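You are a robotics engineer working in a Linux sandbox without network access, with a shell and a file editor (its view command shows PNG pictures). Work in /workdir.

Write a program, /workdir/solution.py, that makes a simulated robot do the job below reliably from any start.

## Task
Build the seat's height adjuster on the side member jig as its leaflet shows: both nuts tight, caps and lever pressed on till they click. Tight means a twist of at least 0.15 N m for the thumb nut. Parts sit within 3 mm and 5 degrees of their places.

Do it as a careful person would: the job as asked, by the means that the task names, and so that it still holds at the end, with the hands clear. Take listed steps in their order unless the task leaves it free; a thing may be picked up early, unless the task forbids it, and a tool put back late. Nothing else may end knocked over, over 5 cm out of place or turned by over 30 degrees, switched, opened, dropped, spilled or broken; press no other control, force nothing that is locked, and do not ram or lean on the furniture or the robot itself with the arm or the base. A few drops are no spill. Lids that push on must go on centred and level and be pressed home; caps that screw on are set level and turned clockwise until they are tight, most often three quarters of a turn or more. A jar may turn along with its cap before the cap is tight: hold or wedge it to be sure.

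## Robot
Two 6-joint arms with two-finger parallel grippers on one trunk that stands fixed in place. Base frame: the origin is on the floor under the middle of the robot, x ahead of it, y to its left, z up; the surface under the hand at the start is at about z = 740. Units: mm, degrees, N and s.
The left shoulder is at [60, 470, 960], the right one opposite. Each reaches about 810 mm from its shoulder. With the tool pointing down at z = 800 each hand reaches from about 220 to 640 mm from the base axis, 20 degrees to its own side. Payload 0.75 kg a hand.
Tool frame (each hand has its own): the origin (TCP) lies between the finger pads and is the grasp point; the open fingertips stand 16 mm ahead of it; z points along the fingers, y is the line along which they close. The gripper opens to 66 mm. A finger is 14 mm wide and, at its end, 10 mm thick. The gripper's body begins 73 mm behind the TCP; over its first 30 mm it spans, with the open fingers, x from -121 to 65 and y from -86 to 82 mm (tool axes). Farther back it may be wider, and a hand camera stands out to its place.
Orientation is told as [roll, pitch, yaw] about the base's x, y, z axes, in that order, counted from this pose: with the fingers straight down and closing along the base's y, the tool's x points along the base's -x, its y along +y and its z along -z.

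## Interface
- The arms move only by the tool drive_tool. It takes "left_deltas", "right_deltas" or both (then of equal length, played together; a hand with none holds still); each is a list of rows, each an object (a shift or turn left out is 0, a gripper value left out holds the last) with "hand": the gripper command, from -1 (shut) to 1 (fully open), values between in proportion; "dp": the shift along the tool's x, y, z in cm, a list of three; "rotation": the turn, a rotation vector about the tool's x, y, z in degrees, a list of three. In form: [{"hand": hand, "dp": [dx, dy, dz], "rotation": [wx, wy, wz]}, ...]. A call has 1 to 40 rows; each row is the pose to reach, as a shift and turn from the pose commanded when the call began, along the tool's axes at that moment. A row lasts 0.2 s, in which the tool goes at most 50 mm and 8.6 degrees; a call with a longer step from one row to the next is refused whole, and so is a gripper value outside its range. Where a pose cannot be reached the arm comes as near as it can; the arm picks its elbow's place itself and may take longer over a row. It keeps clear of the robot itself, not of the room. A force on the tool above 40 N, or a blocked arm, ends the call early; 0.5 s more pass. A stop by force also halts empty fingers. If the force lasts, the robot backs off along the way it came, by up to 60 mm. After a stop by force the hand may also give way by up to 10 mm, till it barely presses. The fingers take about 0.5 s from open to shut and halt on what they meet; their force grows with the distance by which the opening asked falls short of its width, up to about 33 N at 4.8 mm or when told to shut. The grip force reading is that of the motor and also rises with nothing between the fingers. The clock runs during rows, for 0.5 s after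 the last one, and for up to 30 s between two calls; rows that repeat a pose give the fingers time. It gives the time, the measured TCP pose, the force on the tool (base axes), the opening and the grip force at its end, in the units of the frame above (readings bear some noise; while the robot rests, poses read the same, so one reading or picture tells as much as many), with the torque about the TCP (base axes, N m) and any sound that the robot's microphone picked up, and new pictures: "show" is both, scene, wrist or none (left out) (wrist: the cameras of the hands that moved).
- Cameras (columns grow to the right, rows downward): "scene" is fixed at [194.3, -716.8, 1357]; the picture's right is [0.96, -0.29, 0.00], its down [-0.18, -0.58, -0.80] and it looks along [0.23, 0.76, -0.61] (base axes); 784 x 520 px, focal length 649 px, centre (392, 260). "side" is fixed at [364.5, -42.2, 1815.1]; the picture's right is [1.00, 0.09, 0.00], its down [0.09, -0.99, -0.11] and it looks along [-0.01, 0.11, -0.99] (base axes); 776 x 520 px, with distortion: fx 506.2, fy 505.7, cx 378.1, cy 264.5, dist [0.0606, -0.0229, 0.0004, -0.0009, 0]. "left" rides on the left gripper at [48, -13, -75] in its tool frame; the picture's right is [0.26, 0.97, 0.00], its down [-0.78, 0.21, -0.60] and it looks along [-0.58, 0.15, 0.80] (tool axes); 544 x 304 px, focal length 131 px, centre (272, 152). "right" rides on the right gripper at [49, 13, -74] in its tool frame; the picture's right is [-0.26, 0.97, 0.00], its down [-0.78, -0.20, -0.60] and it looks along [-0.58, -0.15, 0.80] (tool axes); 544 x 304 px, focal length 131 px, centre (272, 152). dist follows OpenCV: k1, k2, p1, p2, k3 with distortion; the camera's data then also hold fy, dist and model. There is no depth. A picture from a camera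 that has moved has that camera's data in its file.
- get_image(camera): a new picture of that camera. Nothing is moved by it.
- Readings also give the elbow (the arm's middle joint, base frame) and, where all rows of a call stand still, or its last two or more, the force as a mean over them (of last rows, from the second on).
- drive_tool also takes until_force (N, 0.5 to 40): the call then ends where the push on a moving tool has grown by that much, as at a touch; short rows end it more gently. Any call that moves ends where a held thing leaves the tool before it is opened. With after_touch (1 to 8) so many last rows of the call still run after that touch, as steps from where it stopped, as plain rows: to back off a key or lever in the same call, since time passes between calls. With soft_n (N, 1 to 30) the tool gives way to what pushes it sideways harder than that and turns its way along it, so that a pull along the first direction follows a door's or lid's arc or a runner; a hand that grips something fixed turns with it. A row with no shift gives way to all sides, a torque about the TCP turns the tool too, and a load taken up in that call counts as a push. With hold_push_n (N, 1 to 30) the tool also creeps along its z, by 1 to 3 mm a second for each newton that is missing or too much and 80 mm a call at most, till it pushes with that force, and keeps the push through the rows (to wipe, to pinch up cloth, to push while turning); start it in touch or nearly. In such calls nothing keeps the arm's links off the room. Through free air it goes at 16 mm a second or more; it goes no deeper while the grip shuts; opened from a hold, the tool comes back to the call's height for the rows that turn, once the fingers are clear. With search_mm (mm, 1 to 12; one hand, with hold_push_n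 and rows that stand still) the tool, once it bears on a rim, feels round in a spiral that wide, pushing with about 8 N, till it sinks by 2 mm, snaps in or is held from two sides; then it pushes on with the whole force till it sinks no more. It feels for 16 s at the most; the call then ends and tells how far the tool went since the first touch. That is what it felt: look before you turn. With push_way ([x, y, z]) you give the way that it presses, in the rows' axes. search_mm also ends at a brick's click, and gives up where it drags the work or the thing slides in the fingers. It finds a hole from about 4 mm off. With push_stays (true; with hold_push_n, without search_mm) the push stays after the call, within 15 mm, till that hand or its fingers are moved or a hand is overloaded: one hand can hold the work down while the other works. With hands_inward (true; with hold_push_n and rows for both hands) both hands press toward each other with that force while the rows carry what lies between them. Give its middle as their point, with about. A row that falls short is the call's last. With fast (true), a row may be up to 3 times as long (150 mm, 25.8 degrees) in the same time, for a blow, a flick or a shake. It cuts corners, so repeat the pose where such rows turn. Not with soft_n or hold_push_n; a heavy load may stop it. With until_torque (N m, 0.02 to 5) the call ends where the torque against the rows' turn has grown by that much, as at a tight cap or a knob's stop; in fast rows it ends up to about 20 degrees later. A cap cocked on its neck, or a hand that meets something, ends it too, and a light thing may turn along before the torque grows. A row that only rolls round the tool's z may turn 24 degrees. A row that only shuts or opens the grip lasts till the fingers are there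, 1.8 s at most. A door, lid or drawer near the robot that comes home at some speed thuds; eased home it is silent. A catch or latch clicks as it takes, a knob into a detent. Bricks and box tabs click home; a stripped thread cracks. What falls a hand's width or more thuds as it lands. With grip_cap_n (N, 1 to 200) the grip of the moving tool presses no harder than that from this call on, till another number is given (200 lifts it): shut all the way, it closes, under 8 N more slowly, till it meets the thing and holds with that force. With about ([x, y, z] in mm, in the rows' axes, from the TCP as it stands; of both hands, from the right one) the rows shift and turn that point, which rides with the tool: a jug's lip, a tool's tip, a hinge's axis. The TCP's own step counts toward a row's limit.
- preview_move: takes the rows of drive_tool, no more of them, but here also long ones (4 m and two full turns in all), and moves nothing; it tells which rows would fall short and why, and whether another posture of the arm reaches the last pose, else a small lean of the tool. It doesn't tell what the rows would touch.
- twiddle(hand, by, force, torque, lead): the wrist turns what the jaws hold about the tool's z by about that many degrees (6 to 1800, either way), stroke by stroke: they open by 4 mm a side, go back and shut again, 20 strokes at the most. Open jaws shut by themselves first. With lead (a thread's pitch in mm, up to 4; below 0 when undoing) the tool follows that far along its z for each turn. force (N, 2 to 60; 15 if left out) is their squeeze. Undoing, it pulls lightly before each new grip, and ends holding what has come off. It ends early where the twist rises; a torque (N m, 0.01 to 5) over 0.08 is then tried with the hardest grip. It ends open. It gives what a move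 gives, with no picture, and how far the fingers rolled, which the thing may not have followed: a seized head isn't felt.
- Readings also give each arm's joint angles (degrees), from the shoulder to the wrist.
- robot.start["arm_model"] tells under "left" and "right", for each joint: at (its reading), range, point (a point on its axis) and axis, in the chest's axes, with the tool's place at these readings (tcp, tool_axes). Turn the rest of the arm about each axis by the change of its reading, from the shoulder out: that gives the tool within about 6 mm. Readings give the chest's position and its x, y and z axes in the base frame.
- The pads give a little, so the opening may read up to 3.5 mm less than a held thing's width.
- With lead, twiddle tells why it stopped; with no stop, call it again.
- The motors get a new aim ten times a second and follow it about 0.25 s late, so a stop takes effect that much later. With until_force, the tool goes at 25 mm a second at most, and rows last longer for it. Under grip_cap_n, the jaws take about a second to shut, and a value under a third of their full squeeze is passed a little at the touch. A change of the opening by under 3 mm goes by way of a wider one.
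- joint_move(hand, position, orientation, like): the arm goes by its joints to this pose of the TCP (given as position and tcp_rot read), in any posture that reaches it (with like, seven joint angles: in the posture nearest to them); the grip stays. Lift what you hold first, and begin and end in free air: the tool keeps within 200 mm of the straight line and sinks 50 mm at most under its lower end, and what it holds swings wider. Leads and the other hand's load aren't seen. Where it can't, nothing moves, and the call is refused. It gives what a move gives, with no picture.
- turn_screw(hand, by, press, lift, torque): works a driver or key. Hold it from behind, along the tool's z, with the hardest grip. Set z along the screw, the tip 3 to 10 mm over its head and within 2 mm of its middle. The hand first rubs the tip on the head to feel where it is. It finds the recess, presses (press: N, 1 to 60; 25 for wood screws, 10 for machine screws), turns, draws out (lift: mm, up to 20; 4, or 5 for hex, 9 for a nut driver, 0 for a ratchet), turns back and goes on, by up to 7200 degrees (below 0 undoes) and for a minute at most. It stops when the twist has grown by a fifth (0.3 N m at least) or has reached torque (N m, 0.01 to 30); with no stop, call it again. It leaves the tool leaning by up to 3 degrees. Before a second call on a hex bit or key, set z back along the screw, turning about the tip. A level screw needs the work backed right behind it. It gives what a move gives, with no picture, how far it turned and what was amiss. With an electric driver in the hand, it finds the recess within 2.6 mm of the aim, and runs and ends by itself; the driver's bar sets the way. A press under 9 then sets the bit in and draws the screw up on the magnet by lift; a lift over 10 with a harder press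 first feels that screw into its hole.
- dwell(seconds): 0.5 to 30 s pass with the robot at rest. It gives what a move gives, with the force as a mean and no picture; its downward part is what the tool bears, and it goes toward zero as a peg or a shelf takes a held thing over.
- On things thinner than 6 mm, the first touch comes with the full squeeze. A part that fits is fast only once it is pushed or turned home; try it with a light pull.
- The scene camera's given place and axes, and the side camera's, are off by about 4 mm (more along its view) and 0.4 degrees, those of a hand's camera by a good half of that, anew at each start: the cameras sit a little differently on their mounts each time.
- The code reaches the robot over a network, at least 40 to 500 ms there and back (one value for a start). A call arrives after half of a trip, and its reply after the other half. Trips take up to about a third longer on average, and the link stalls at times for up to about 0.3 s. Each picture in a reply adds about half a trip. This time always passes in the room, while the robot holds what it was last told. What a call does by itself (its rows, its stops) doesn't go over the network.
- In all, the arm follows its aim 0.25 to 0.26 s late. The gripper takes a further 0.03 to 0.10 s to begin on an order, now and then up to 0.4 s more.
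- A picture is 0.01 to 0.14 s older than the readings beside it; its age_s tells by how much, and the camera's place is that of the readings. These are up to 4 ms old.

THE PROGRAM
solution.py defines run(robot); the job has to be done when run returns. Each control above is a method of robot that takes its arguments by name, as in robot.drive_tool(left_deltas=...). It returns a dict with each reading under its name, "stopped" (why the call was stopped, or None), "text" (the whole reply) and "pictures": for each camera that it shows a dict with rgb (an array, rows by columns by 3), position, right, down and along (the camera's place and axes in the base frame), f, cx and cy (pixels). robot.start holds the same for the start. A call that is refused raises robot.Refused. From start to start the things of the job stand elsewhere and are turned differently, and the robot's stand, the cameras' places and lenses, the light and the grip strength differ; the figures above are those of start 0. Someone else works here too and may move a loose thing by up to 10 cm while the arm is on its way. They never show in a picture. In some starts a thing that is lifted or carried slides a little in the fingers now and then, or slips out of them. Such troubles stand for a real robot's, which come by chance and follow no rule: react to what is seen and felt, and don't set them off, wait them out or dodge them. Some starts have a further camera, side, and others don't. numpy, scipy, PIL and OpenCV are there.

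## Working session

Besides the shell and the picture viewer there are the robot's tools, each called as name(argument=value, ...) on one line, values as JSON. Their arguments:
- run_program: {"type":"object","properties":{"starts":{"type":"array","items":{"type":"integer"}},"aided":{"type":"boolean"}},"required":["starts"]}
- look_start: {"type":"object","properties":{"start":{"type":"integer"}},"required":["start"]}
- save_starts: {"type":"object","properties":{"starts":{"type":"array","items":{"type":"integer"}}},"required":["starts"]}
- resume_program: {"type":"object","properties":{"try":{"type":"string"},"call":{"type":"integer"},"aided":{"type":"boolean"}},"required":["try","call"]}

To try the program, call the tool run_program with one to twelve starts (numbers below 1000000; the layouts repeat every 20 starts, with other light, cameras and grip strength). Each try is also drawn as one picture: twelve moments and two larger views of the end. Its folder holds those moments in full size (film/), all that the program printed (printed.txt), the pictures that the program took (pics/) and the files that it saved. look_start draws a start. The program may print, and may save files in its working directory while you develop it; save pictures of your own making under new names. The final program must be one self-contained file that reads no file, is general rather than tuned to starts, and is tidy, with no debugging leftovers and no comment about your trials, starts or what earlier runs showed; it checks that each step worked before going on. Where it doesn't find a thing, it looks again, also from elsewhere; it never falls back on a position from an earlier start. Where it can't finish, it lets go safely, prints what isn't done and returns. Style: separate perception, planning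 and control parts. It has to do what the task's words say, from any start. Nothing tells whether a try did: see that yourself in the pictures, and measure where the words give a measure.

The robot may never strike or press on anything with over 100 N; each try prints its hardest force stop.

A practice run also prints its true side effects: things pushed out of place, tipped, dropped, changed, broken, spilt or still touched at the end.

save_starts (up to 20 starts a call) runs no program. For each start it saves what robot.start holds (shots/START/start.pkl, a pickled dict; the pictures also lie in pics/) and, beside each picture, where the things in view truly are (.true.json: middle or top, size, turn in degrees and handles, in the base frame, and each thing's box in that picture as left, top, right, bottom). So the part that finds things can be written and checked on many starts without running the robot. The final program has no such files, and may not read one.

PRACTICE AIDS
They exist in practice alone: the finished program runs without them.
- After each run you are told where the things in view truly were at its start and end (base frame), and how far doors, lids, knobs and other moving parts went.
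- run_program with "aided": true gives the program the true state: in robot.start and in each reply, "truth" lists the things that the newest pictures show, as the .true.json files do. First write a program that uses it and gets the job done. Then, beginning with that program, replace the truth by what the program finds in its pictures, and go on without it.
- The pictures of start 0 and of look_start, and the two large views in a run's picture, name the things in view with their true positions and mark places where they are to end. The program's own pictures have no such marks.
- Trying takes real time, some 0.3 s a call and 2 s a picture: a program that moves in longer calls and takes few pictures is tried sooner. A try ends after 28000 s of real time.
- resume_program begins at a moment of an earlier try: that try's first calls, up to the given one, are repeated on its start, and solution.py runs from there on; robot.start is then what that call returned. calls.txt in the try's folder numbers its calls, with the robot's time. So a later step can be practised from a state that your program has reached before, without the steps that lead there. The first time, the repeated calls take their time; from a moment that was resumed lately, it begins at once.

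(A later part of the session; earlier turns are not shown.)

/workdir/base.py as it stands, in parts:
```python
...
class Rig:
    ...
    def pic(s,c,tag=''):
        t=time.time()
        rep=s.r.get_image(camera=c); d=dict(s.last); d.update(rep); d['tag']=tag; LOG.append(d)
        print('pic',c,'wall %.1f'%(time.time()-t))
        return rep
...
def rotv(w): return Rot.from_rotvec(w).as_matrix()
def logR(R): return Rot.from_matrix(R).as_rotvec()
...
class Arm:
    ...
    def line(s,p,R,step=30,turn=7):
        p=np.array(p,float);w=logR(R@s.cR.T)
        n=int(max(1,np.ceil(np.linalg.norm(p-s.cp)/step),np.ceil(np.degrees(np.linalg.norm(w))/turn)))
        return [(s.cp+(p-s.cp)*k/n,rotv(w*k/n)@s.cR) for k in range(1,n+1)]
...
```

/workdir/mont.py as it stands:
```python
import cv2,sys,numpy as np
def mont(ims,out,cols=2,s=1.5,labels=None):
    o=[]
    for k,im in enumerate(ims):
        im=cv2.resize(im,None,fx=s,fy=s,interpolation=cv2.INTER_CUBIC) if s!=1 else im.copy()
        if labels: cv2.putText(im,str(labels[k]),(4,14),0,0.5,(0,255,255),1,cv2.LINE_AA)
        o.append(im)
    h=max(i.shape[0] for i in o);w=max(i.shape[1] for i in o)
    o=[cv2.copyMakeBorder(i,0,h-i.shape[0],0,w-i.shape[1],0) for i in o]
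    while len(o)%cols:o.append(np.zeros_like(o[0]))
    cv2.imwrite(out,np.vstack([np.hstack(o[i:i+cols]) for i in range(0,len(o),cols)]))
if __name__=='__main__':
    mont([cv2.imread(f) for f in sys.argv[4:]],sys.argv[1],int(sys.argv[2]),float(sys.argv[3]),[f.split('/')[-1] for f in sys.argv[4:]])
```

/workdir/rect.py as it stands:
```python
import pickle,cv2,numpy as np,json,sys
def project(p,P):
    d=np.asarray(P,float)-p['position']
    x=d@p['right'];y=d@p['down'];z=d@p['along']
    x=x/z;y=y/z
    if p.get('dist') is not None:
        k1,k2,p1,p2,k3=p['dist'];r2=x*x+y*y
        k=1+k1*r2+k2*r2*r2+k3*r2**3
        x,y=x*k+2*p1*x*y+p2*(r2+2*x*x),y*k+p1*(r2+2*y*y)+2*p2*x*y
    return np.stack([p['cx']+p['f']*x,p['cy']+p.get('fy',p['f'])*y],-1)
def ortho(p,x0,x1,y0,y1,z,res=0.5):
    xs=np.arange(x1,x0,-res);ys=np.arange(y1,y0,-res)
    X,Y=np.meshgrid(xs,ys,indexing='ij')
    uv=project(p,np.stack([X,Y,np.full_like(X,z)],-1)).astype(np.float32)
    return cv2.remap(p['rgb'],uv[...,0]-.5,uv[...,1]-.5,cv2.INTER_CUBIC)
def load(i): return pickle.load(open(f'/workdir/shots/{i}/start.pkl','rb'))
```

View /workdir/v/a.png

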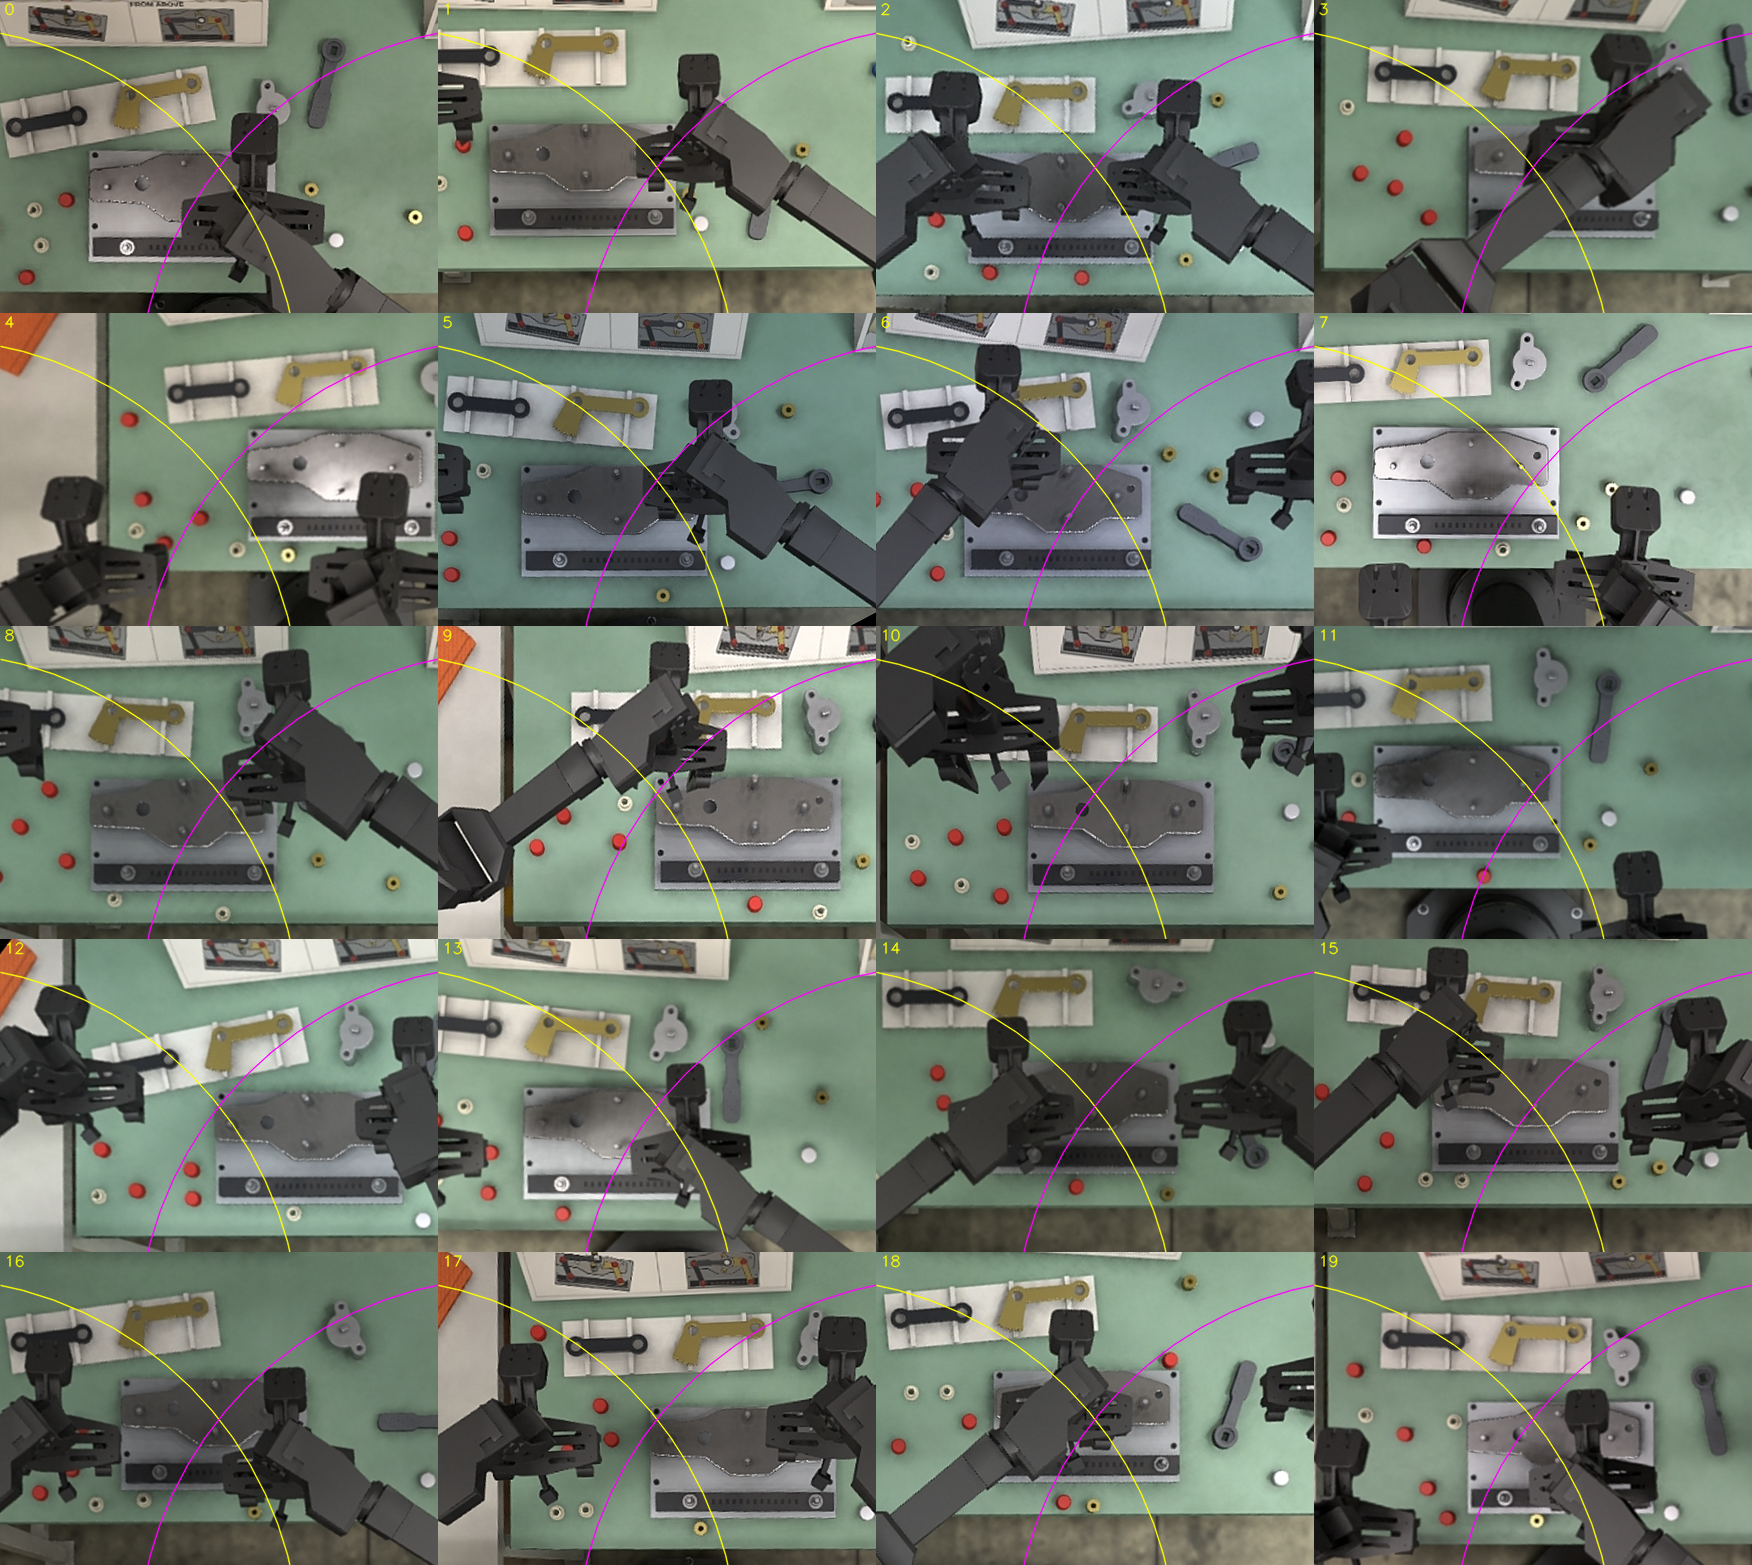

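```bash
cd /workdir
python3 - <<'E'
import sys; sys.path.insert(0,'/workdir')
from rect import *
from mont import mont
L=pickle.load(open('runs/004_start0/log.pkl','rb'))
ks=[37,39,41,43,45,47,49,51,53,55,57,59,61,66,70,76]
mont([L[k]['pictures']['left']['rgb'][:200,:,::-1] for k in ks],'v/a.png',3,1.1,ks)
E
```

```text
(no output)
```

View /workdir/v/a.png

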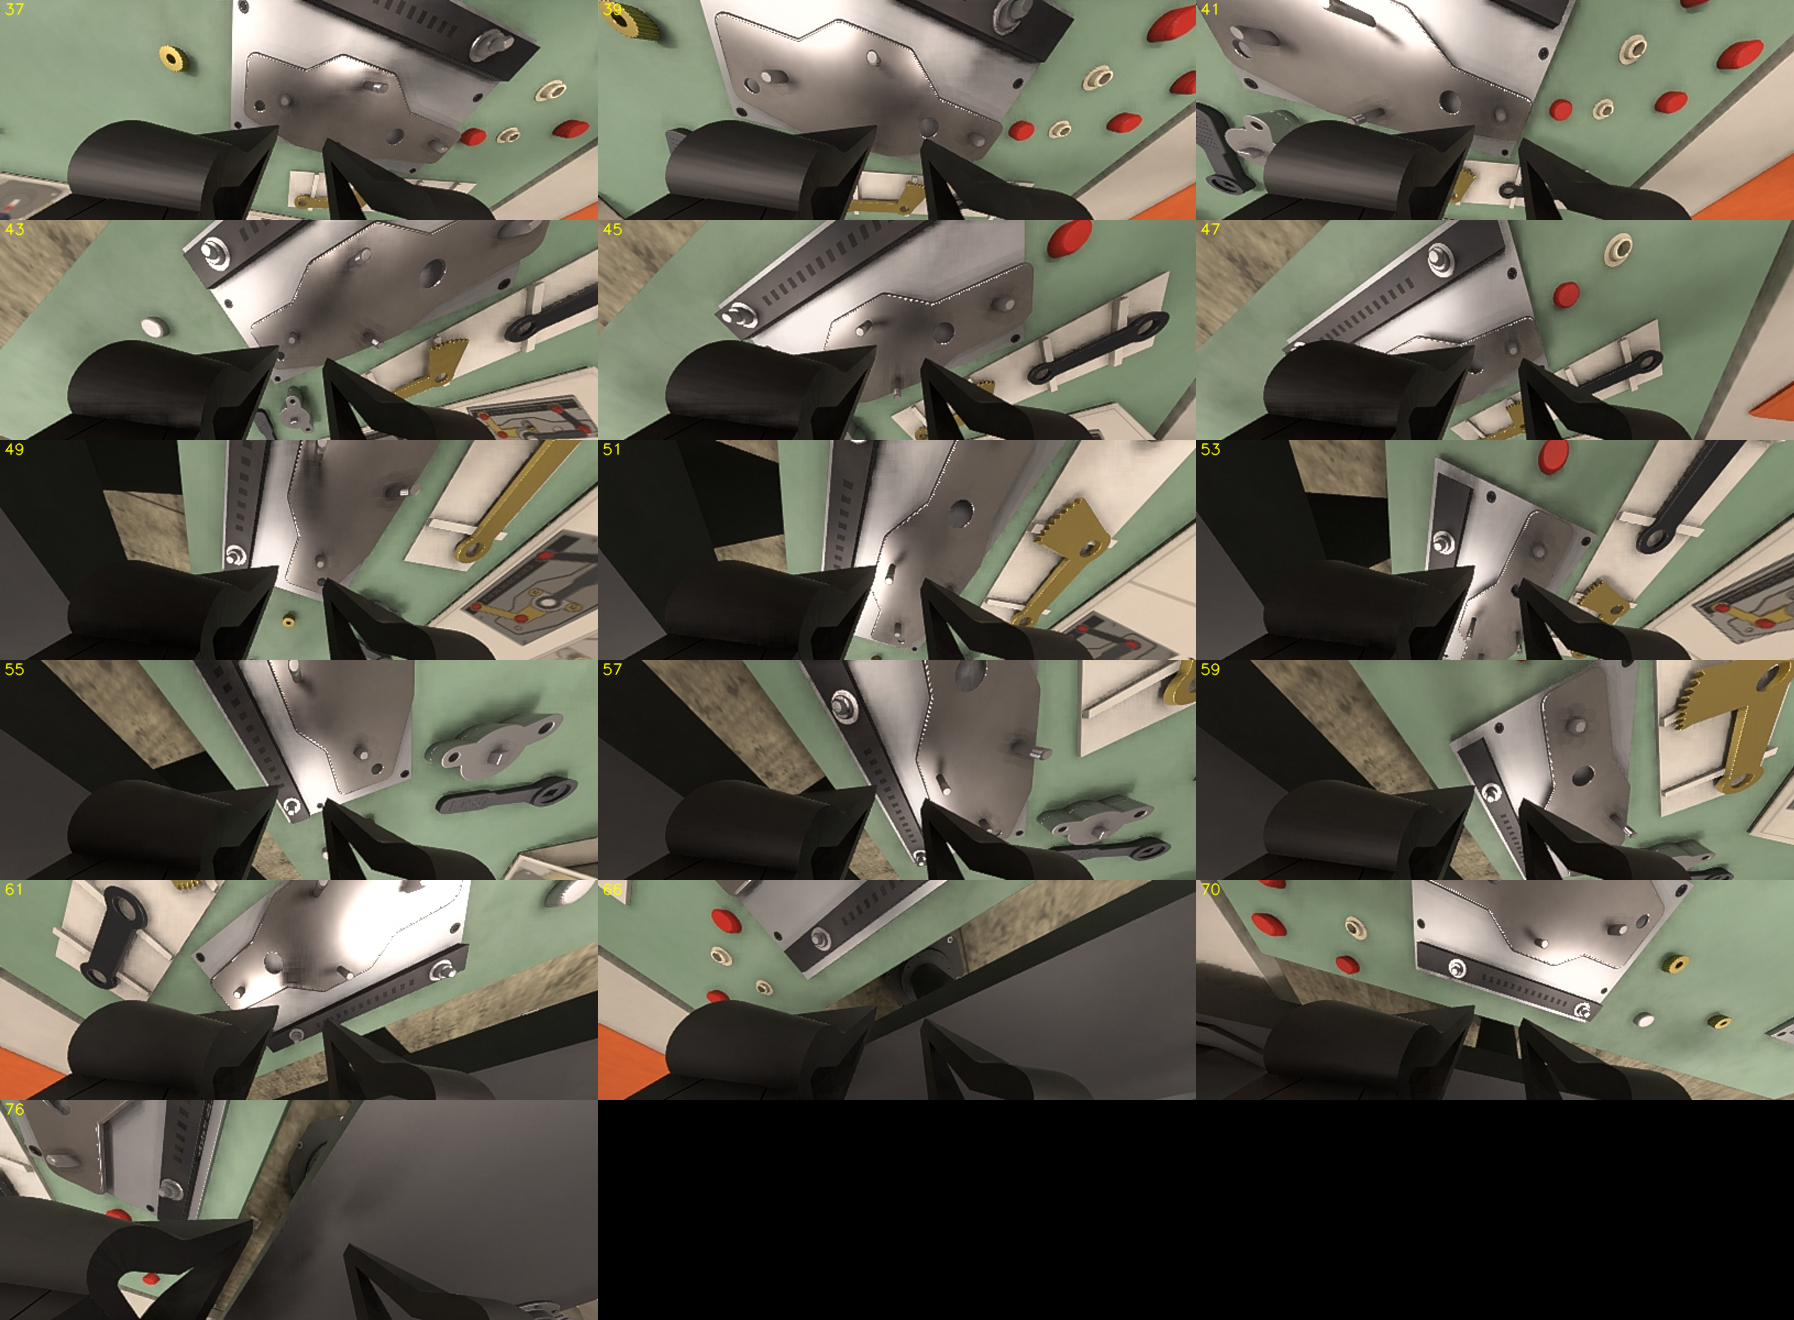

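```bash
cd /workdir; cat > fitlib.py <<'E'
import numpy as np, cv2, pickle
from base import *
class View:
    def __init__(s,pic):
        s.rgb=pic['rgb']; s.f=pic['f']; s.fy=pic.get('fy',s.f); s.c=np.array([pic['cx'],pic['cy']])-.5; s.dist=pic.get('dist')
        s.R=Rot.from_matrix(np.array([pic['right'],pic['down'],pic['along']]).T).as_matrix(); s.p=np.array(pic['position'],float)
        im=s.rgb.astype(np.float32); y=im@np.float32([.3,.59,.11])
        s.ch=np.dstack([y,(im[...,0]-im[...,1])*.7,(im[...,2]-im[...,1])*.5])
        s.mask=np.zeros(y.shape,np.uint8)
    def proj(s,P,R=None,p=None):
        c=(P-(s.p if p is None else p))@(s.R if R is None else R); z=np.maximum(c[...,2],1.)
        x=c[...,0]/z;y=c[...,1]/z
        if s.dist is not None:
            k1,k2,p1,p2,k3=s.dist;r2=np.minimum(x*x+y*y,1.5);k=1+k1*r2+k2*r2*r2
            x,y=x*k+2*p1*x*y+p2*(r2+2*x*x),y*k+p1*(r2+2*y*y)+2*p2*x*y
        return np.stack([s.f*x,s.fy*y],-1)+s.c
    def ray(s,uv):
        d=(np.asarray(uv,float)-s.c)/[s.f,s.fy]; return np.concatenate([d,np.ones(d.shape[:-1]+(1,))],-1)@s.R.T
    def onplane(s,uv,z):
        r=s.ray(uv); return s.p+r*((z-s.p[2])/r[...,2])[...,None]
def circ(x,y,r,n=24):
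    a=(np.arange(n))*2*np.pi/n; return np.c_[x+r*np.cos(a),y+r*np.sin(a)]
def heightimg(v,solids,R,p,S=2):
    h,w=v.mask.shape; H=np.full((h*S,w*S),-99,np.float32); sl=[]
    for poly,z0,z1 in solids:
        for z in np.linspace(z0,z1,int((z1-z0)/1.0)+2): sl.append((z,poly))
    sl.sort(key=lambda a:a[0])
    for z,poly in sl:
        P=np.c_[poly,np.full(len(poly),z)]
        if ((P-p)@R)[:,2].min()<3:
            P=np.vstack([np.linspace(a,b,30) for a,b in zip(P,np.roll(P,-1,0))]);P=P[((P-p)@R)[:,2]>3]
            if len(P)<3: continue
        cv2.fillPoly(H,[np.round(((v.proj(P,R,p)+.5)*S-.5)*16).astype(np.int32)],float(z),shift=4)
    return H
def visible(v,P,H,R,p,tol=2.5,S=2):
    uv=v.proj(P,R,p); h,w=v.mask.shape
    ok=(((P-p)@R)[:,2]>10)&(uv[:,0]>3)&(uv[:,0]<w-4)&(uv[:,1]>3)&(uv[:,1]<h-4)
    i=np.clip(np.round((uv+.5)*S-.5).astype(int),0,[w*S-1,h*S-1])
    He=cv2.erode(H,np.ones((3,3)))
    return ok&(He[i[:,1],i[:,0]]<P[:,2]+tol)&(v.mask[i[:,1]//S,i[:,0]//S]==0)
def search(v,uv,n,r,thr=5):
    s=np.arange(-r-1,r+1.01,.5); t=np.c_[-n[:,1],n[:,0]]; pr=0
    for o in (-1,0,1):
        q=(uv[:,None]+n[:,None]*s[None,:,None]+o*t[:,None]).astype(np.float32)
        pr=pr+cv2.remap(v.ch,q[...,0],q[...,1],cv2.INTER_CUBIC,borderMode=cv2.BORDER_REPLICATE)/3
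    g=np.linalg.norm(pr[:,2:]-pr[:,:-2],axis=2); s=s[1:-1]
    pk=(g[:,1:-1]>=g[:,2:])&(g[:,1:-1]>g[:,:-2])&(g[:,1:-1]>thr)
    sc=np.where(pk,np.minimum(g[:,1:-1],40)**.7*np.exp(-.5*(s[1:-1]/(.6*r))**2),0); k=sc.argmax(1)+1; i=np.arange(len(k))
    a,b,c=g[i,k-1],g[i,k],g[i,k+1]
    return s[k]+.25*(a-c)/np.minimum(a-2*b+c,-1e-6),np.where(sc.max(1)>0,b,0)
def normals(v,P,T,R,p):
    uv=v.proj(P,R,p); d=v.proj(P+T*.1,R,p)-uv; d/=np.linalg.norm(d,axis=1)[:,None]+1e-9
    return uv,np.c_[d[:,1],-d[:,0]]
def fitpose(v,P,T,solids,R,p,rs=(12,8,5,3,2,1.5),W=None):
    for r in rs:
        H=heightimg(v,solids,R,p); ok=visible(v,P,H,R,p); 
        if ok.sum()<10: return R,p,0,9
        Pv=P[ok]
        uv,n=normals(v,Pv,T[ok],R,p); d,g=search(v,uv,n,r); tgt=uv+n*d[:,None]; w0=(g>0)*(1 if W is None else W[ok])
        for it in range(5):
            e=((tgt-v.proj(Pv,R,p))*n).sum(1)
            J=np.stack([((v.proj(Pv,R,p+a*.01)-v.proj(Pv,R,p))*n).sum(1)/.01 for a in np.eye(3)]+[((v.proj(Pv,R@rotv(a*1e-4),p)-v.proj(Pv,R,p))*n).sum(1)/1e-4 for a in np.eye(3)],1)
            w=w0/(1+(e/(r*.25 if it else r*.6))**2)**2
            x=np.linalg.solve(J.T@(J*w[:,None])+np.diag([.02]*3+[300]*3),J.T@(w*e)); p=p+x[:3];R=R@rotv(x[3:])
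    return R,p,((abs(e)<.7)&(g>0)).mean(),np.median(abs(e[g>0]))
def draw(v,P,R,p,ok=None,s=3,crop=None,col=(0,255,255)):
    im=cv2.resize(v.rgb[:,:,::-1],None,fx=s,fy=s,interpolation=cv2.INTER_CUBIC)
    uv=v.proj(P if ok is None else P[ok],R,p)
    for u in uv: cv2.circle(im,tuple(np.round(((u+.5)*s-.5)*16).astype(int).tolist()),12,col,-1,cv2.LINE_AA,4)
    return im if crop is None else im[crop[1]*s:crop[3]*s,crop[0]*s:crop[2]*s]
def fingermask(v):
    g=cv2.GaussianBlur(v.rgb.max(2),(0,0),1); m=(g<42).astype(np.uint8); m[:100]=0
    m=cv2.morphologyEx(m,cv2.MORPH_OPEN,np.ones((3,3)))
    n,lab=cv2.connectedComponents(m); keep=np.isin(lab,[l for l in np.unique(lab[-3:]) if l])
    m=np.maximum.accumulate(keep,axis=0).astype(np.uint8)
    v.mask=cv2.dilate(m,np.ones((9,9)))
E
cat > jigfit.py <<'E'
from fitlib import *
def o(c,r,z=26):
    x,y=600-.4*r,380-.4*c; k=(1075-z)/1055
    return [364.5+(x-364.5)*k-370.2,-42.2+(y+42.2)*k-59.6]
par=dict(bx=90,by=150,bz=10,mz=26,rz=24,rx0=-80,rx1=-50,ry0=-143,ry1=143,sx=-65.5,sy0=-83,sp=11,sw=2.5,sl=4.5,box0=-32,box1=82,boy=140,bor=4.5,boz=10.3,
  h1x=o(644,481)[0],h1y=o(644,481)[1],h1r=12,h2x=o(1081,458)[0],h2y=o(1081,458)[1],h2r=6.5)
M=[(437,430),(640,405),(728,366),(953,368),(1126,419),(1124,575),(975,578),(908,632),(745,632),(655,562),(437,548)][::-1]
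for i,m in enumerate(M): par[f'm{i}x'],par[f'm{i}y']=o(*m)
def model(q):
    P=[];T=[];G=[]
    def seg(a,b,z,n,g,tr=.06):
        a=np.array(a,float);b=np.array(b,float);t=np.linspace(tr,1-tr,n)[:,None]
        P.append(np.c_[a+(b-a)*t,np.full(n,z)]);T.append(np.tile(np.r_[(b-a)/np.linalg.norm(b-a),0],(n,1)));G.extend([g]*n)
    def ring(x,y,r,z,n,g):
        c=circ(0,0,1,n);P.append(np.c_[c*r+[x,y],np.full(n,z)]);T.append(np.c_[-c[:,1],c[:,0],np.zeros(n)]);G.extend([g]*n)
    def rect(x0,x1,y0,y1): return np.array([(x0,y0),(x1,y0),(x1,y1),(x0,y1)],float)
    B=rect(-q['bx'],q['bx'],-q['by'],q['by']);Rl=rect(q['rx0'],q['rx1'],q['ry0'],q['ry1'])
    for i in range(4):
        seg(B[i],B[(i+1)%4],q['bz'],(45,75)[i%2],f'base{i}',.02); seg(Rl[i],Rl[(i+1)%4],q['rz'],(8,70)[i%2],f'rail{i}',(.1,.02)[i%2])
    Mm=np.array([[q[f'm{i}x'],q[f'm{i}y']] for i in range(11)])
    for i,n in enumerate([24,12,18,8,16,16,20,24,10,22,12]): seg(Mm[i],Mm[(i+1)%11],q['mz'],n,f'mem{i}',1.5/n)
    for x in (q['box0'],q['box1']):
        for y in (-q['boy'],q['boy']): ring(x,y,q['bor'],q['boz'],12,'bolt')
    ring(q['h1x'],q['h1y'],q['h1r'],q['mz'],24,'h1');ring(q['h2x'],q['h2y'],q['h2r'],q['mz'],14,'h2')
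    for k in range(13):
        y=q['sy0']+k*q['sp'];S=rect(q['sx']-q['sl'],q['sx']+q['sl'],y-q['sw'],y+q['sw'])
        for i in range(4): seg(S[i],S[(i+1)%4],q['rz'],(2,1)[i%2],'slot',(.35,.5)[i%2])
    return np.vstack(P),np.vstack(T),np.array(G),[(B,0,q['bz']),(Rl,q['bz'],q['rz']),(Mm,q['mz']-4,q['mz'])]
ORG=np.array([370.2,59.6,740])
if __name__=='__main__':
    from mont import mont
    np.set_printoptions(precision=2,suppress=True,linewidth=200)
    L=pickle.load(open('runs/004_start0/log.pkl','rb'))
    P,T,G,sol=model(par); ims=[]
    for k in (38,40,46,52,62,70):
        v=View(L[k]['pictures']['left']);fingermask(v)
        R,p=v.R,v.p-ORG
        a=draw(v,P,R,p,visible(v,P,heightimg(v,sol,R,p),R,p),s=2)
        R,p,fr,e=fitpose(v,P,T,sol,R,p,rs=(14,14,10,8,5,3,2,1.5))
        print(k,fr,e,p-(v.p-ORG),np.degrees(logR(R@v.R.T)))
        ims+=[a[:380,150:950],draw(v,P,R,p,visible(v,P,heightimg(v,sol,R,p),R,p),s=2)[:380,150:950]]
    mont(ims[:8],'v/a.png',2,1)
E
python3 jigfit.py
```

```text
38 0.8893360160965795 0.35161867895899823 [13.7   4.71  5.27] [-0.86  3.64  1.56]
40 0.7845188284518828 0.2594270711943789 [7.74 6.81 4.8 ] [-1.37  2.37  2.35]
46 0.8540772532188842 0.21042276255696732 [3.36 2.4  1.28] [-0.83  1.61  2.25]
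52 0.8035714285714286 0.30204300007415014 [10.42 -0.41  2.61] [-0.8   4.11  2.56]
62 0.8264014466546112 0.25495009019487735 [ 3.86 12.28  0.93] [-1.69  2.39  2.03]
70 0.8153846153846154 0.14335006928800548 [11.38  3.21  0.99] [-0.19  4.68  2.31]
```

View /workdir/v/a.png

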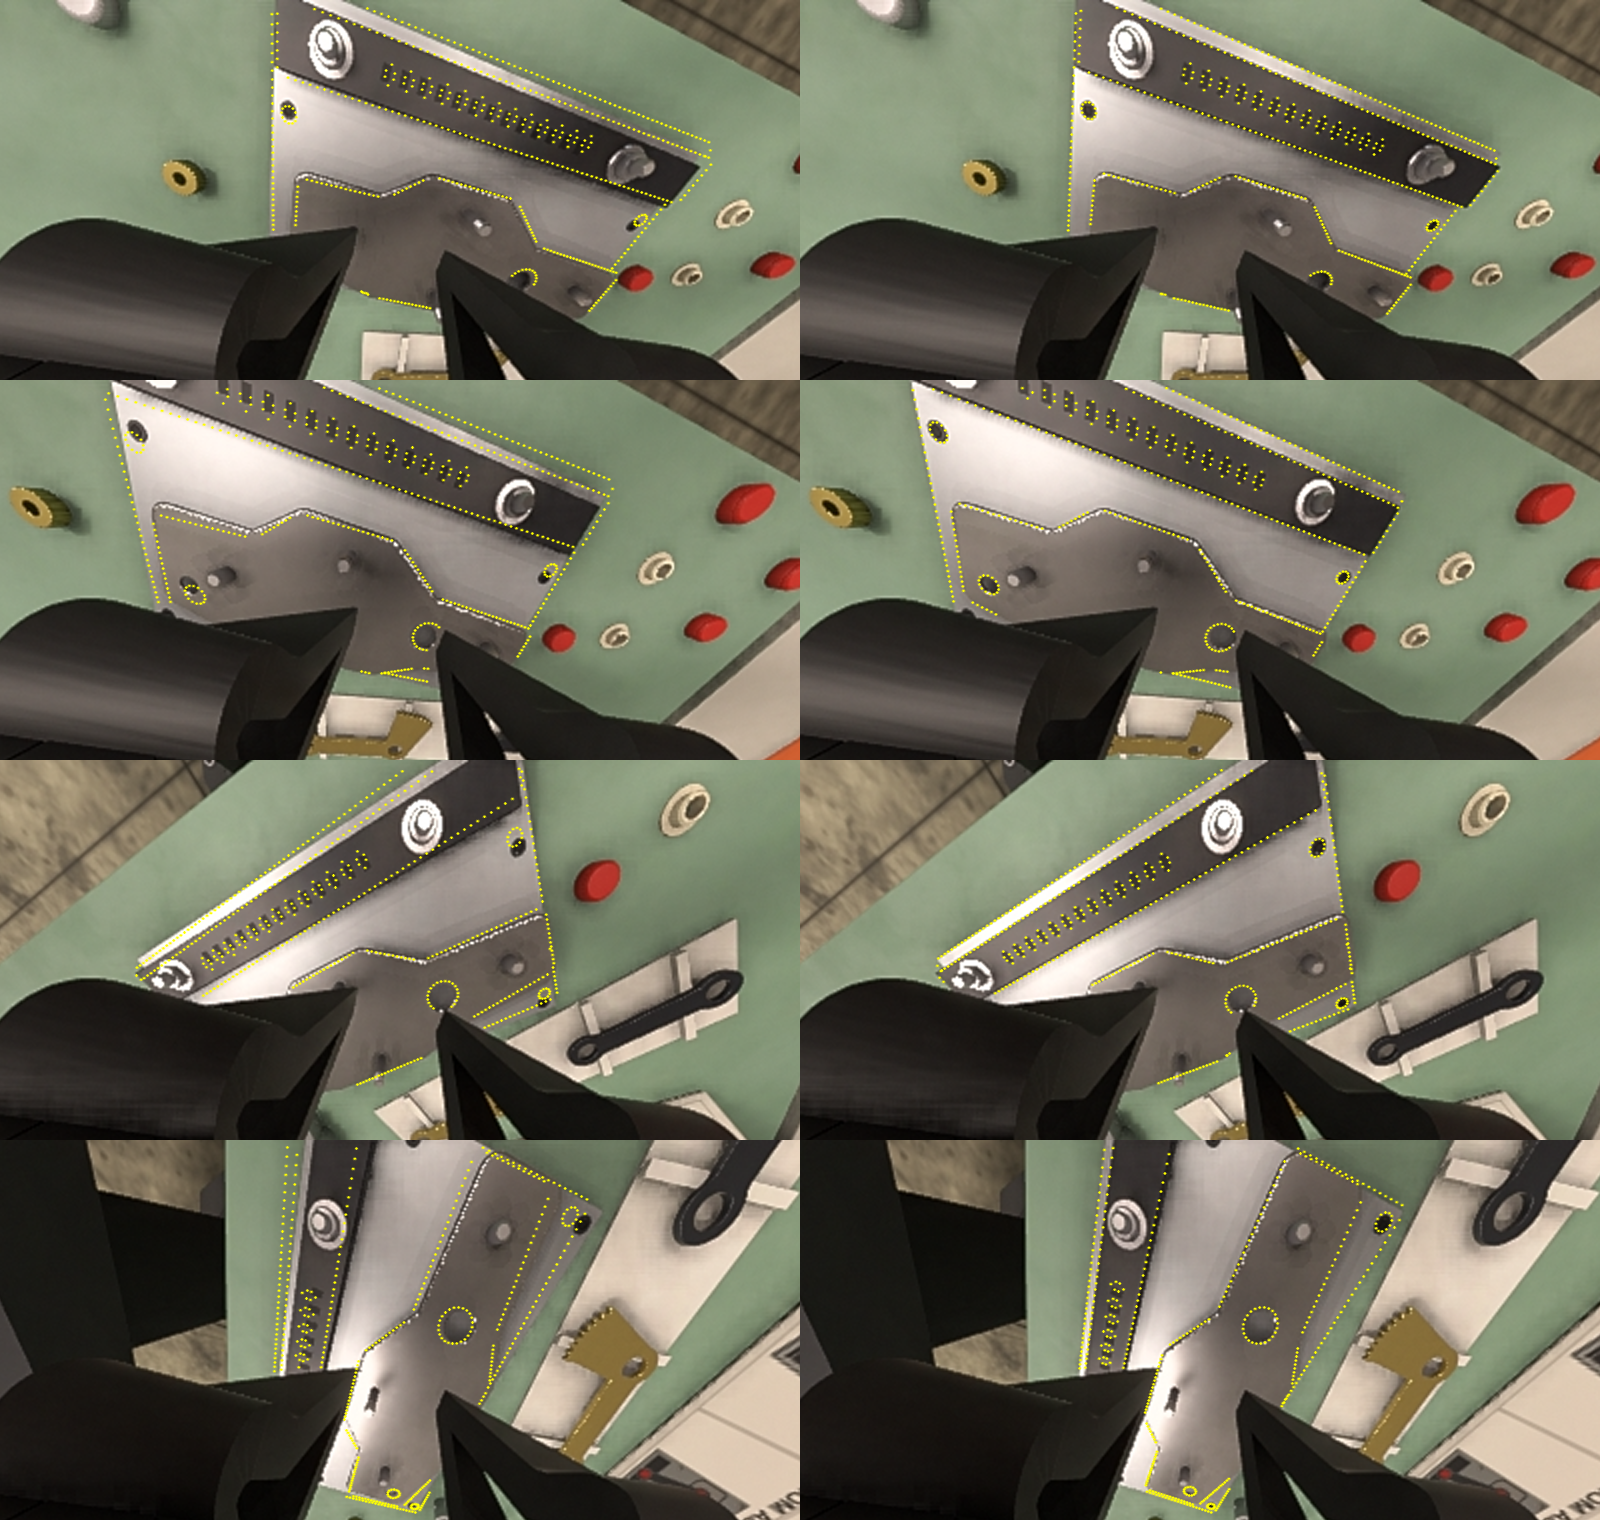

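```bash
cd /workdir; cat > ba.py <<'E'
from jigfit import *
import scipy.sparse as sp
def bundle(views,par,model,fixed,rs,verbose=True,prior=None):
    names=[n for n in par if n not in fixed]; par0=dict(par)
    for r in rs:
        P,T,G,sol=model(par); dP=[]
        for n in names:
            q=dict(par);q[n]+=.01;dP.append((model(q)[0]-P)/.01)
        dP=np.array(dP); A=np.eye(len(names))*.05; b=np.array([(par0[n]-par[n])*.05 for n in names]); st=[]; res={}
        for v in views:
            R,p=v.Rj,v.pj
            ok=visible(v,P,heightimg(v,sol,R,p),R,p); Pv=P[ok]
            uv,n=normals(v,Pv,T[ok],R,p); e,g=search(v,uv,n,r); w=(g>0)/(1+(e/(r*.25))**2)**2
            Jp=np.stack([((v.proj(Pv+a*.01,R,p)-uv)*n).sum(1)/.01 for a in np.eye(3)],1)
            Jc=np.c_[-Jp,np.stack([((v.proj(Pv,R@rotv(a*1e-4),p)-uv)*n).sum(1)/1e-4 for a in np.eye(3)],1)]
            Jq=np.einsum('ni,kni->nk',Jp,dP[:,ok])
            C=np.linalg.inv(Jc.T@(Jc*w[:,None])+np.diag([.01]*3+[100]*3)); B=Jq.T@(Jc*w[:,None]); bc=Jc.T@(w*e)
            A+=Jq.T@(Jq*w[:,None])-B@C@B.T; b+=Jq.T@(w*e)-B@C@bc; st.append((C,B,bc))
            for gg,ee,ww in zip(G[ok],e,g): res.setdefault(gg,[]).append(ee if ww>0 else np.nan)
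        x=np.linalg.solve(A,b)
        for n,d in zip(names,x): par[n]+=d
        for v,(C,B,bc) in zip(views,st):
            y=C@(bc-B.T@x); v.pj=v.pj+y[:3]; v.Rj=v.Rj@rotv(y[3:])
    if verbose:
        print({n:round(float(par[n]),2) for n in par})
        print({str(g):(len(e),round(float(np.nanmedian(np.abs(e))),2),round(float(np.isnan(e).mean()),2)) for g,e in res.items()})
if __name__=='__main__':
    P,T,G,sol=model(par); views=[]
    for run,ks in (('003',range(5,22)),('004',[3,4,12,28]+list(range(37,81)))):
        L=pickle.load(open(f'runs/{run}_start0/log.pkl','rb'))
        for k in ks:
            if 'left' not in (L[k].get('pictures') or {}): continue
            v=View(L[k]['pictures']['left']);fingermask(v); v.name=f'{run}_{k}'; v.rep={a:b for a,b in L[k].items() if a!='pictures'}
            v.Rj,v.pj,fr,e=fitpose(v,P,T,sol,rotv(np.radians([-1,3,2]))@v.R,v.p-ORG+[8,4,2],rs=(14,10,8,5,3,2,1.5))
            n=visible(v,P,heightimg(v,sol,v.Rj,v.pj),v.Rj,v.pj).sum()
            if fr>.68 and n>250: views.append(v)
            else: print('drop',v.name,round(fr,2),n,end='; ')
    print(len(views))
    bundle(views,par,model,('bx','by','bz'),[4,4,3,3,3,2,2,2,2,1.5,1.5,1.5,1.5,1.5])
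    pickle.dump((views,par),open('ba.pkl','wb'))
E
time python3 ba.py
```

```text
drop 003_6 0.65 421; drop 003_7 0.57 291; drop 003_13 0 0; drop 003_14 0 0; drop 003_15 0 0; drop 003_16 0.84 234; drop 004_57 0.64 386; drop 004_63 0.66 362; drop 004_65 0.9 68; drop 004_66 0.78 237; drop 004_69 0.68 411; drop 004_71 0.77 100; drop 004_73 0.94 108; drop 004_74 0.98 55; drop 004_75 0.7 189; drop 004_76 0.51 288; drop 004_78 0.61 490; drop 004_80 0.67 501; 46
{'bx': 90.0, 'by': 150.0, 'bz': 10.0, 'mz': 25.86, 'rz': 25.54, 'rx0': -80.4, 'rx1': -50.49, 'ry0': -145.72, 'ry1': 140.38, 'sx': -65.58, 'sy0': -85.29, 'sp': 11.07, 'sw': 2.47, 'sl': 4.0, 'box0': -32.34, 'box1': 82.4, 'boy': 140.43, 'bor': 4.74, 'boz': 10.69, 'h1x': 35.88, 'h1y': 61.95, 'h1r': 10.92, 'h2x': 46.04, 'h2y': -112.67, 'h2r': 5.95, 'm0x': 8.7, 'm0y': 146.38, 'm1x': 4.16, 'm1y': 60.44, 'm2x': -23.69, 'm2y': 20.57, 'm3x': -23.77, 'm3y': -41.41, 'm4x': -2.08, 'm4y': -71.37, 'm5x': -1.87, 'm5y': -130.21, 'm6x': 61.46, 'm6y': -130.02, 'm7x': 84.14, 'm7y': -60.81, 'm8x': 84.06, 'm8y': 30.74, 'm9x': 66.61, 'm9y': 69.74, 'm10x': 57.63, 'm10y': 146.75}
{'base0': (781, 0.1, 0.01), 'base1': (1317, 0.15, 0.0), 'rail1': (1923, 0.15, 0.01), 'base2': (1017, 0.12, 0.02), 'rail2': (197, 0.07, 0.03), 'base3': (1697, 0.07, 0.01), 'rail3': (1675, 0.12, 0.01), 'mem0': (847, 0.16, 0.02), 'mem1': (403, 0.15, 0.0), 'mem2': (561, 0.12, 0.0), 'mem3': (240, 0.16, 0.0), 'mem4': (426, 0.1, 0.0), 'mem5': (394, 0.11, 0.04), 'mem6': (442, 0.1, 0.01), 'mem7': (630, 0.13, 0.0), 'mem8': (271, 0.15, 0.07), 'mem9': (621, 0.19, 0.08), 'mem10': (382, 0.31, 0.02), 'bolt': (1160, 0.14, 0.02), 'h1': (810, 0.18, 0.03), 'h2': (348, 0.17, 0.0), 'slot': (2138, 0.1, 0.02), 'rail0': (135, 0.11, 0.1)}
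real	0m23.611s
user	0m27.502s
sys	0m2.791s
```

```bash
cd /workdir; cat > pins.py <<'E'
from ba import *
from mont import mont
views,par=pickle.load(open('ba.pkl','rb'))
par.update(boy=140,box0=-32,box1=82)
bundle(views,par,model,('boy','box0','box1','bz'),[2,2,1.5,1.5,1.5,1.5])
pickle.dump((views,par),open('ba.pkl','wb'))
def sideview(v,c,w=20,z0=20,z1=70,res=.2,R=None,p=None):
    # resample on the vertical plane through c that faces the camera
    R=v.Rj if R is None else R;p=v.pj if p is None else p
    d=np.r_[c[:2]-p[:2],0];d/=np.linalg.norm(d);a=np.array([d[1],-d[0],0])
    U,Z=np.meshgrid(np.arange(-w,w,res),np.arange(z1,z0,-res))
    uv=v.proj(np.r_[c[:2],0]+U[...,None]*a+Z[...,None]*np.array([0,0,1.]),R,p).astype(np.float32)
    im=cv2.remap(v.rgb[:,:,::-1],uv[...,0],uv[...,1],cv2.INTER_CUBIC)
    im=(255*(im/255.)**.7).astype(np.uint8)
    for z in range(int(z0),int(z1),10): cv2.line(im,(0,int((z1-z)/res)),(10,int((z1-z)/res)),(0,255,255))
    im[::6,int(w/res)]=(0,255,255)
    return im
ims=[];lab=[]
for c in ([30,118],[30,-82],[-65.4,88],[-65.4,-112],[66,-1],[-6,-1]):
    c=np.array(c+[40.]); sc=[]
    for v in views:
        u=v.proj(c,v.Rj,v.pj); d=c-v.pj
        if 15<u[0]<529 and 15<u[1]<200 and not v.mask[int(u[1])+5,int(u[0])] and d@v.Rj[:,2]>0: sc.append((np.hypot(*d[:2])/np.linalg.norm(d)/(d@v.Rj[:,2]),v))
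    sc.sort(key=lambda a:-a[0])
    for s,v in sc[:8]: ims.append(sideview(v,c));d=c-v.pj;lab.append(f'{v.name} el{np.degrees(np.arctan2(-d[2],np.hypot(*d[:2]))):.0f} az{np.degrees(np.arctan2(d[1],d[0])):.0f}')
mont(ims,'v/a.png',8,1,lab)
E
python3 pins.py
```

```text
{'bx': 89.43, 'by': 149.58, 'bz': 10.0, 'mz': 25.73, 'rz': 25.35, 'rx0': -79.91, 'rx1': -50.18, 'ry0': -145.3, 'ry1': 139.97, 'sx': -65.15, 'sy0': -85.05, 'sp': 11.04, 'sw': 2.47, 'sl': 3.98, 'box0': -32.0, 'box1': 82.0, 'boy': 140.0, 'bor': 4.72, 'boz': 10.55, 'h1x': 35.79, 'h1y': 61.83, 'h1r': 10.86, 'h2x': 45.93, 'h2y': -112.25, 'h2r': 5.92, 'm0x': 8.7, 'm0y': 145.91, 'm1x': 4.27, 'm1y': 60.47, 'm2x': -23.51, 'm2y': 20.43, 'm3x': -23.58, 'm3y': -41.38, 'm4x': -1.99, 'm4y': -71.19, 'm5x': -1.76, 'm5y': -129.79, 'm6x': 61.21, 'm6y': -129.58, 'm7x': 83.83, 'm7y': -60.39, 'm8x': 83.69, 'm8y': 30.74, 'm9x': 66.14, 'm9y': 70.19, 'm10x': 57.52, 'm10y': 146.26}
{'base0': (779, 0.09, 0.0), 'base1': (1312, 0.13, 0.0), 'rail1': (1925, 0.14, 0.01), 'base2': (1015, 0.12, 0.02), 'rail2': (196, 0.1, 0.03), 'base3': (1749, 0.07, 0.01), 'rail3': (1676, 0.12, 0.02), 'mem0': (848, 0.15, 0.02), 'mem1': (404, 0.16, 0.0), 'mem2': (561, 0.14, 0.0), 'mem3': (240, 0.14, 0.0), 'mem4': (426, 0.12, 0.0), 'mem5': (394, 0.09, 0.04), 'mem6': (442, 0.1, 0.01), 'mem7': (630, 0.11, 0.0), 'mem8': (271, 0.14, 0.07), 'mem9': (620, 0.17, 0.09), 'mem10': (382, 0.29, 0.02), 'bolt': (1163, 0.14, 0.01), 'h1': (810, 0.17, 0.03), 'h2': (348, 0.16, 0.0), 'slot': (2139, 0.09, 0.02), 'rail0': (135, 0.11, 0.04)}
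```

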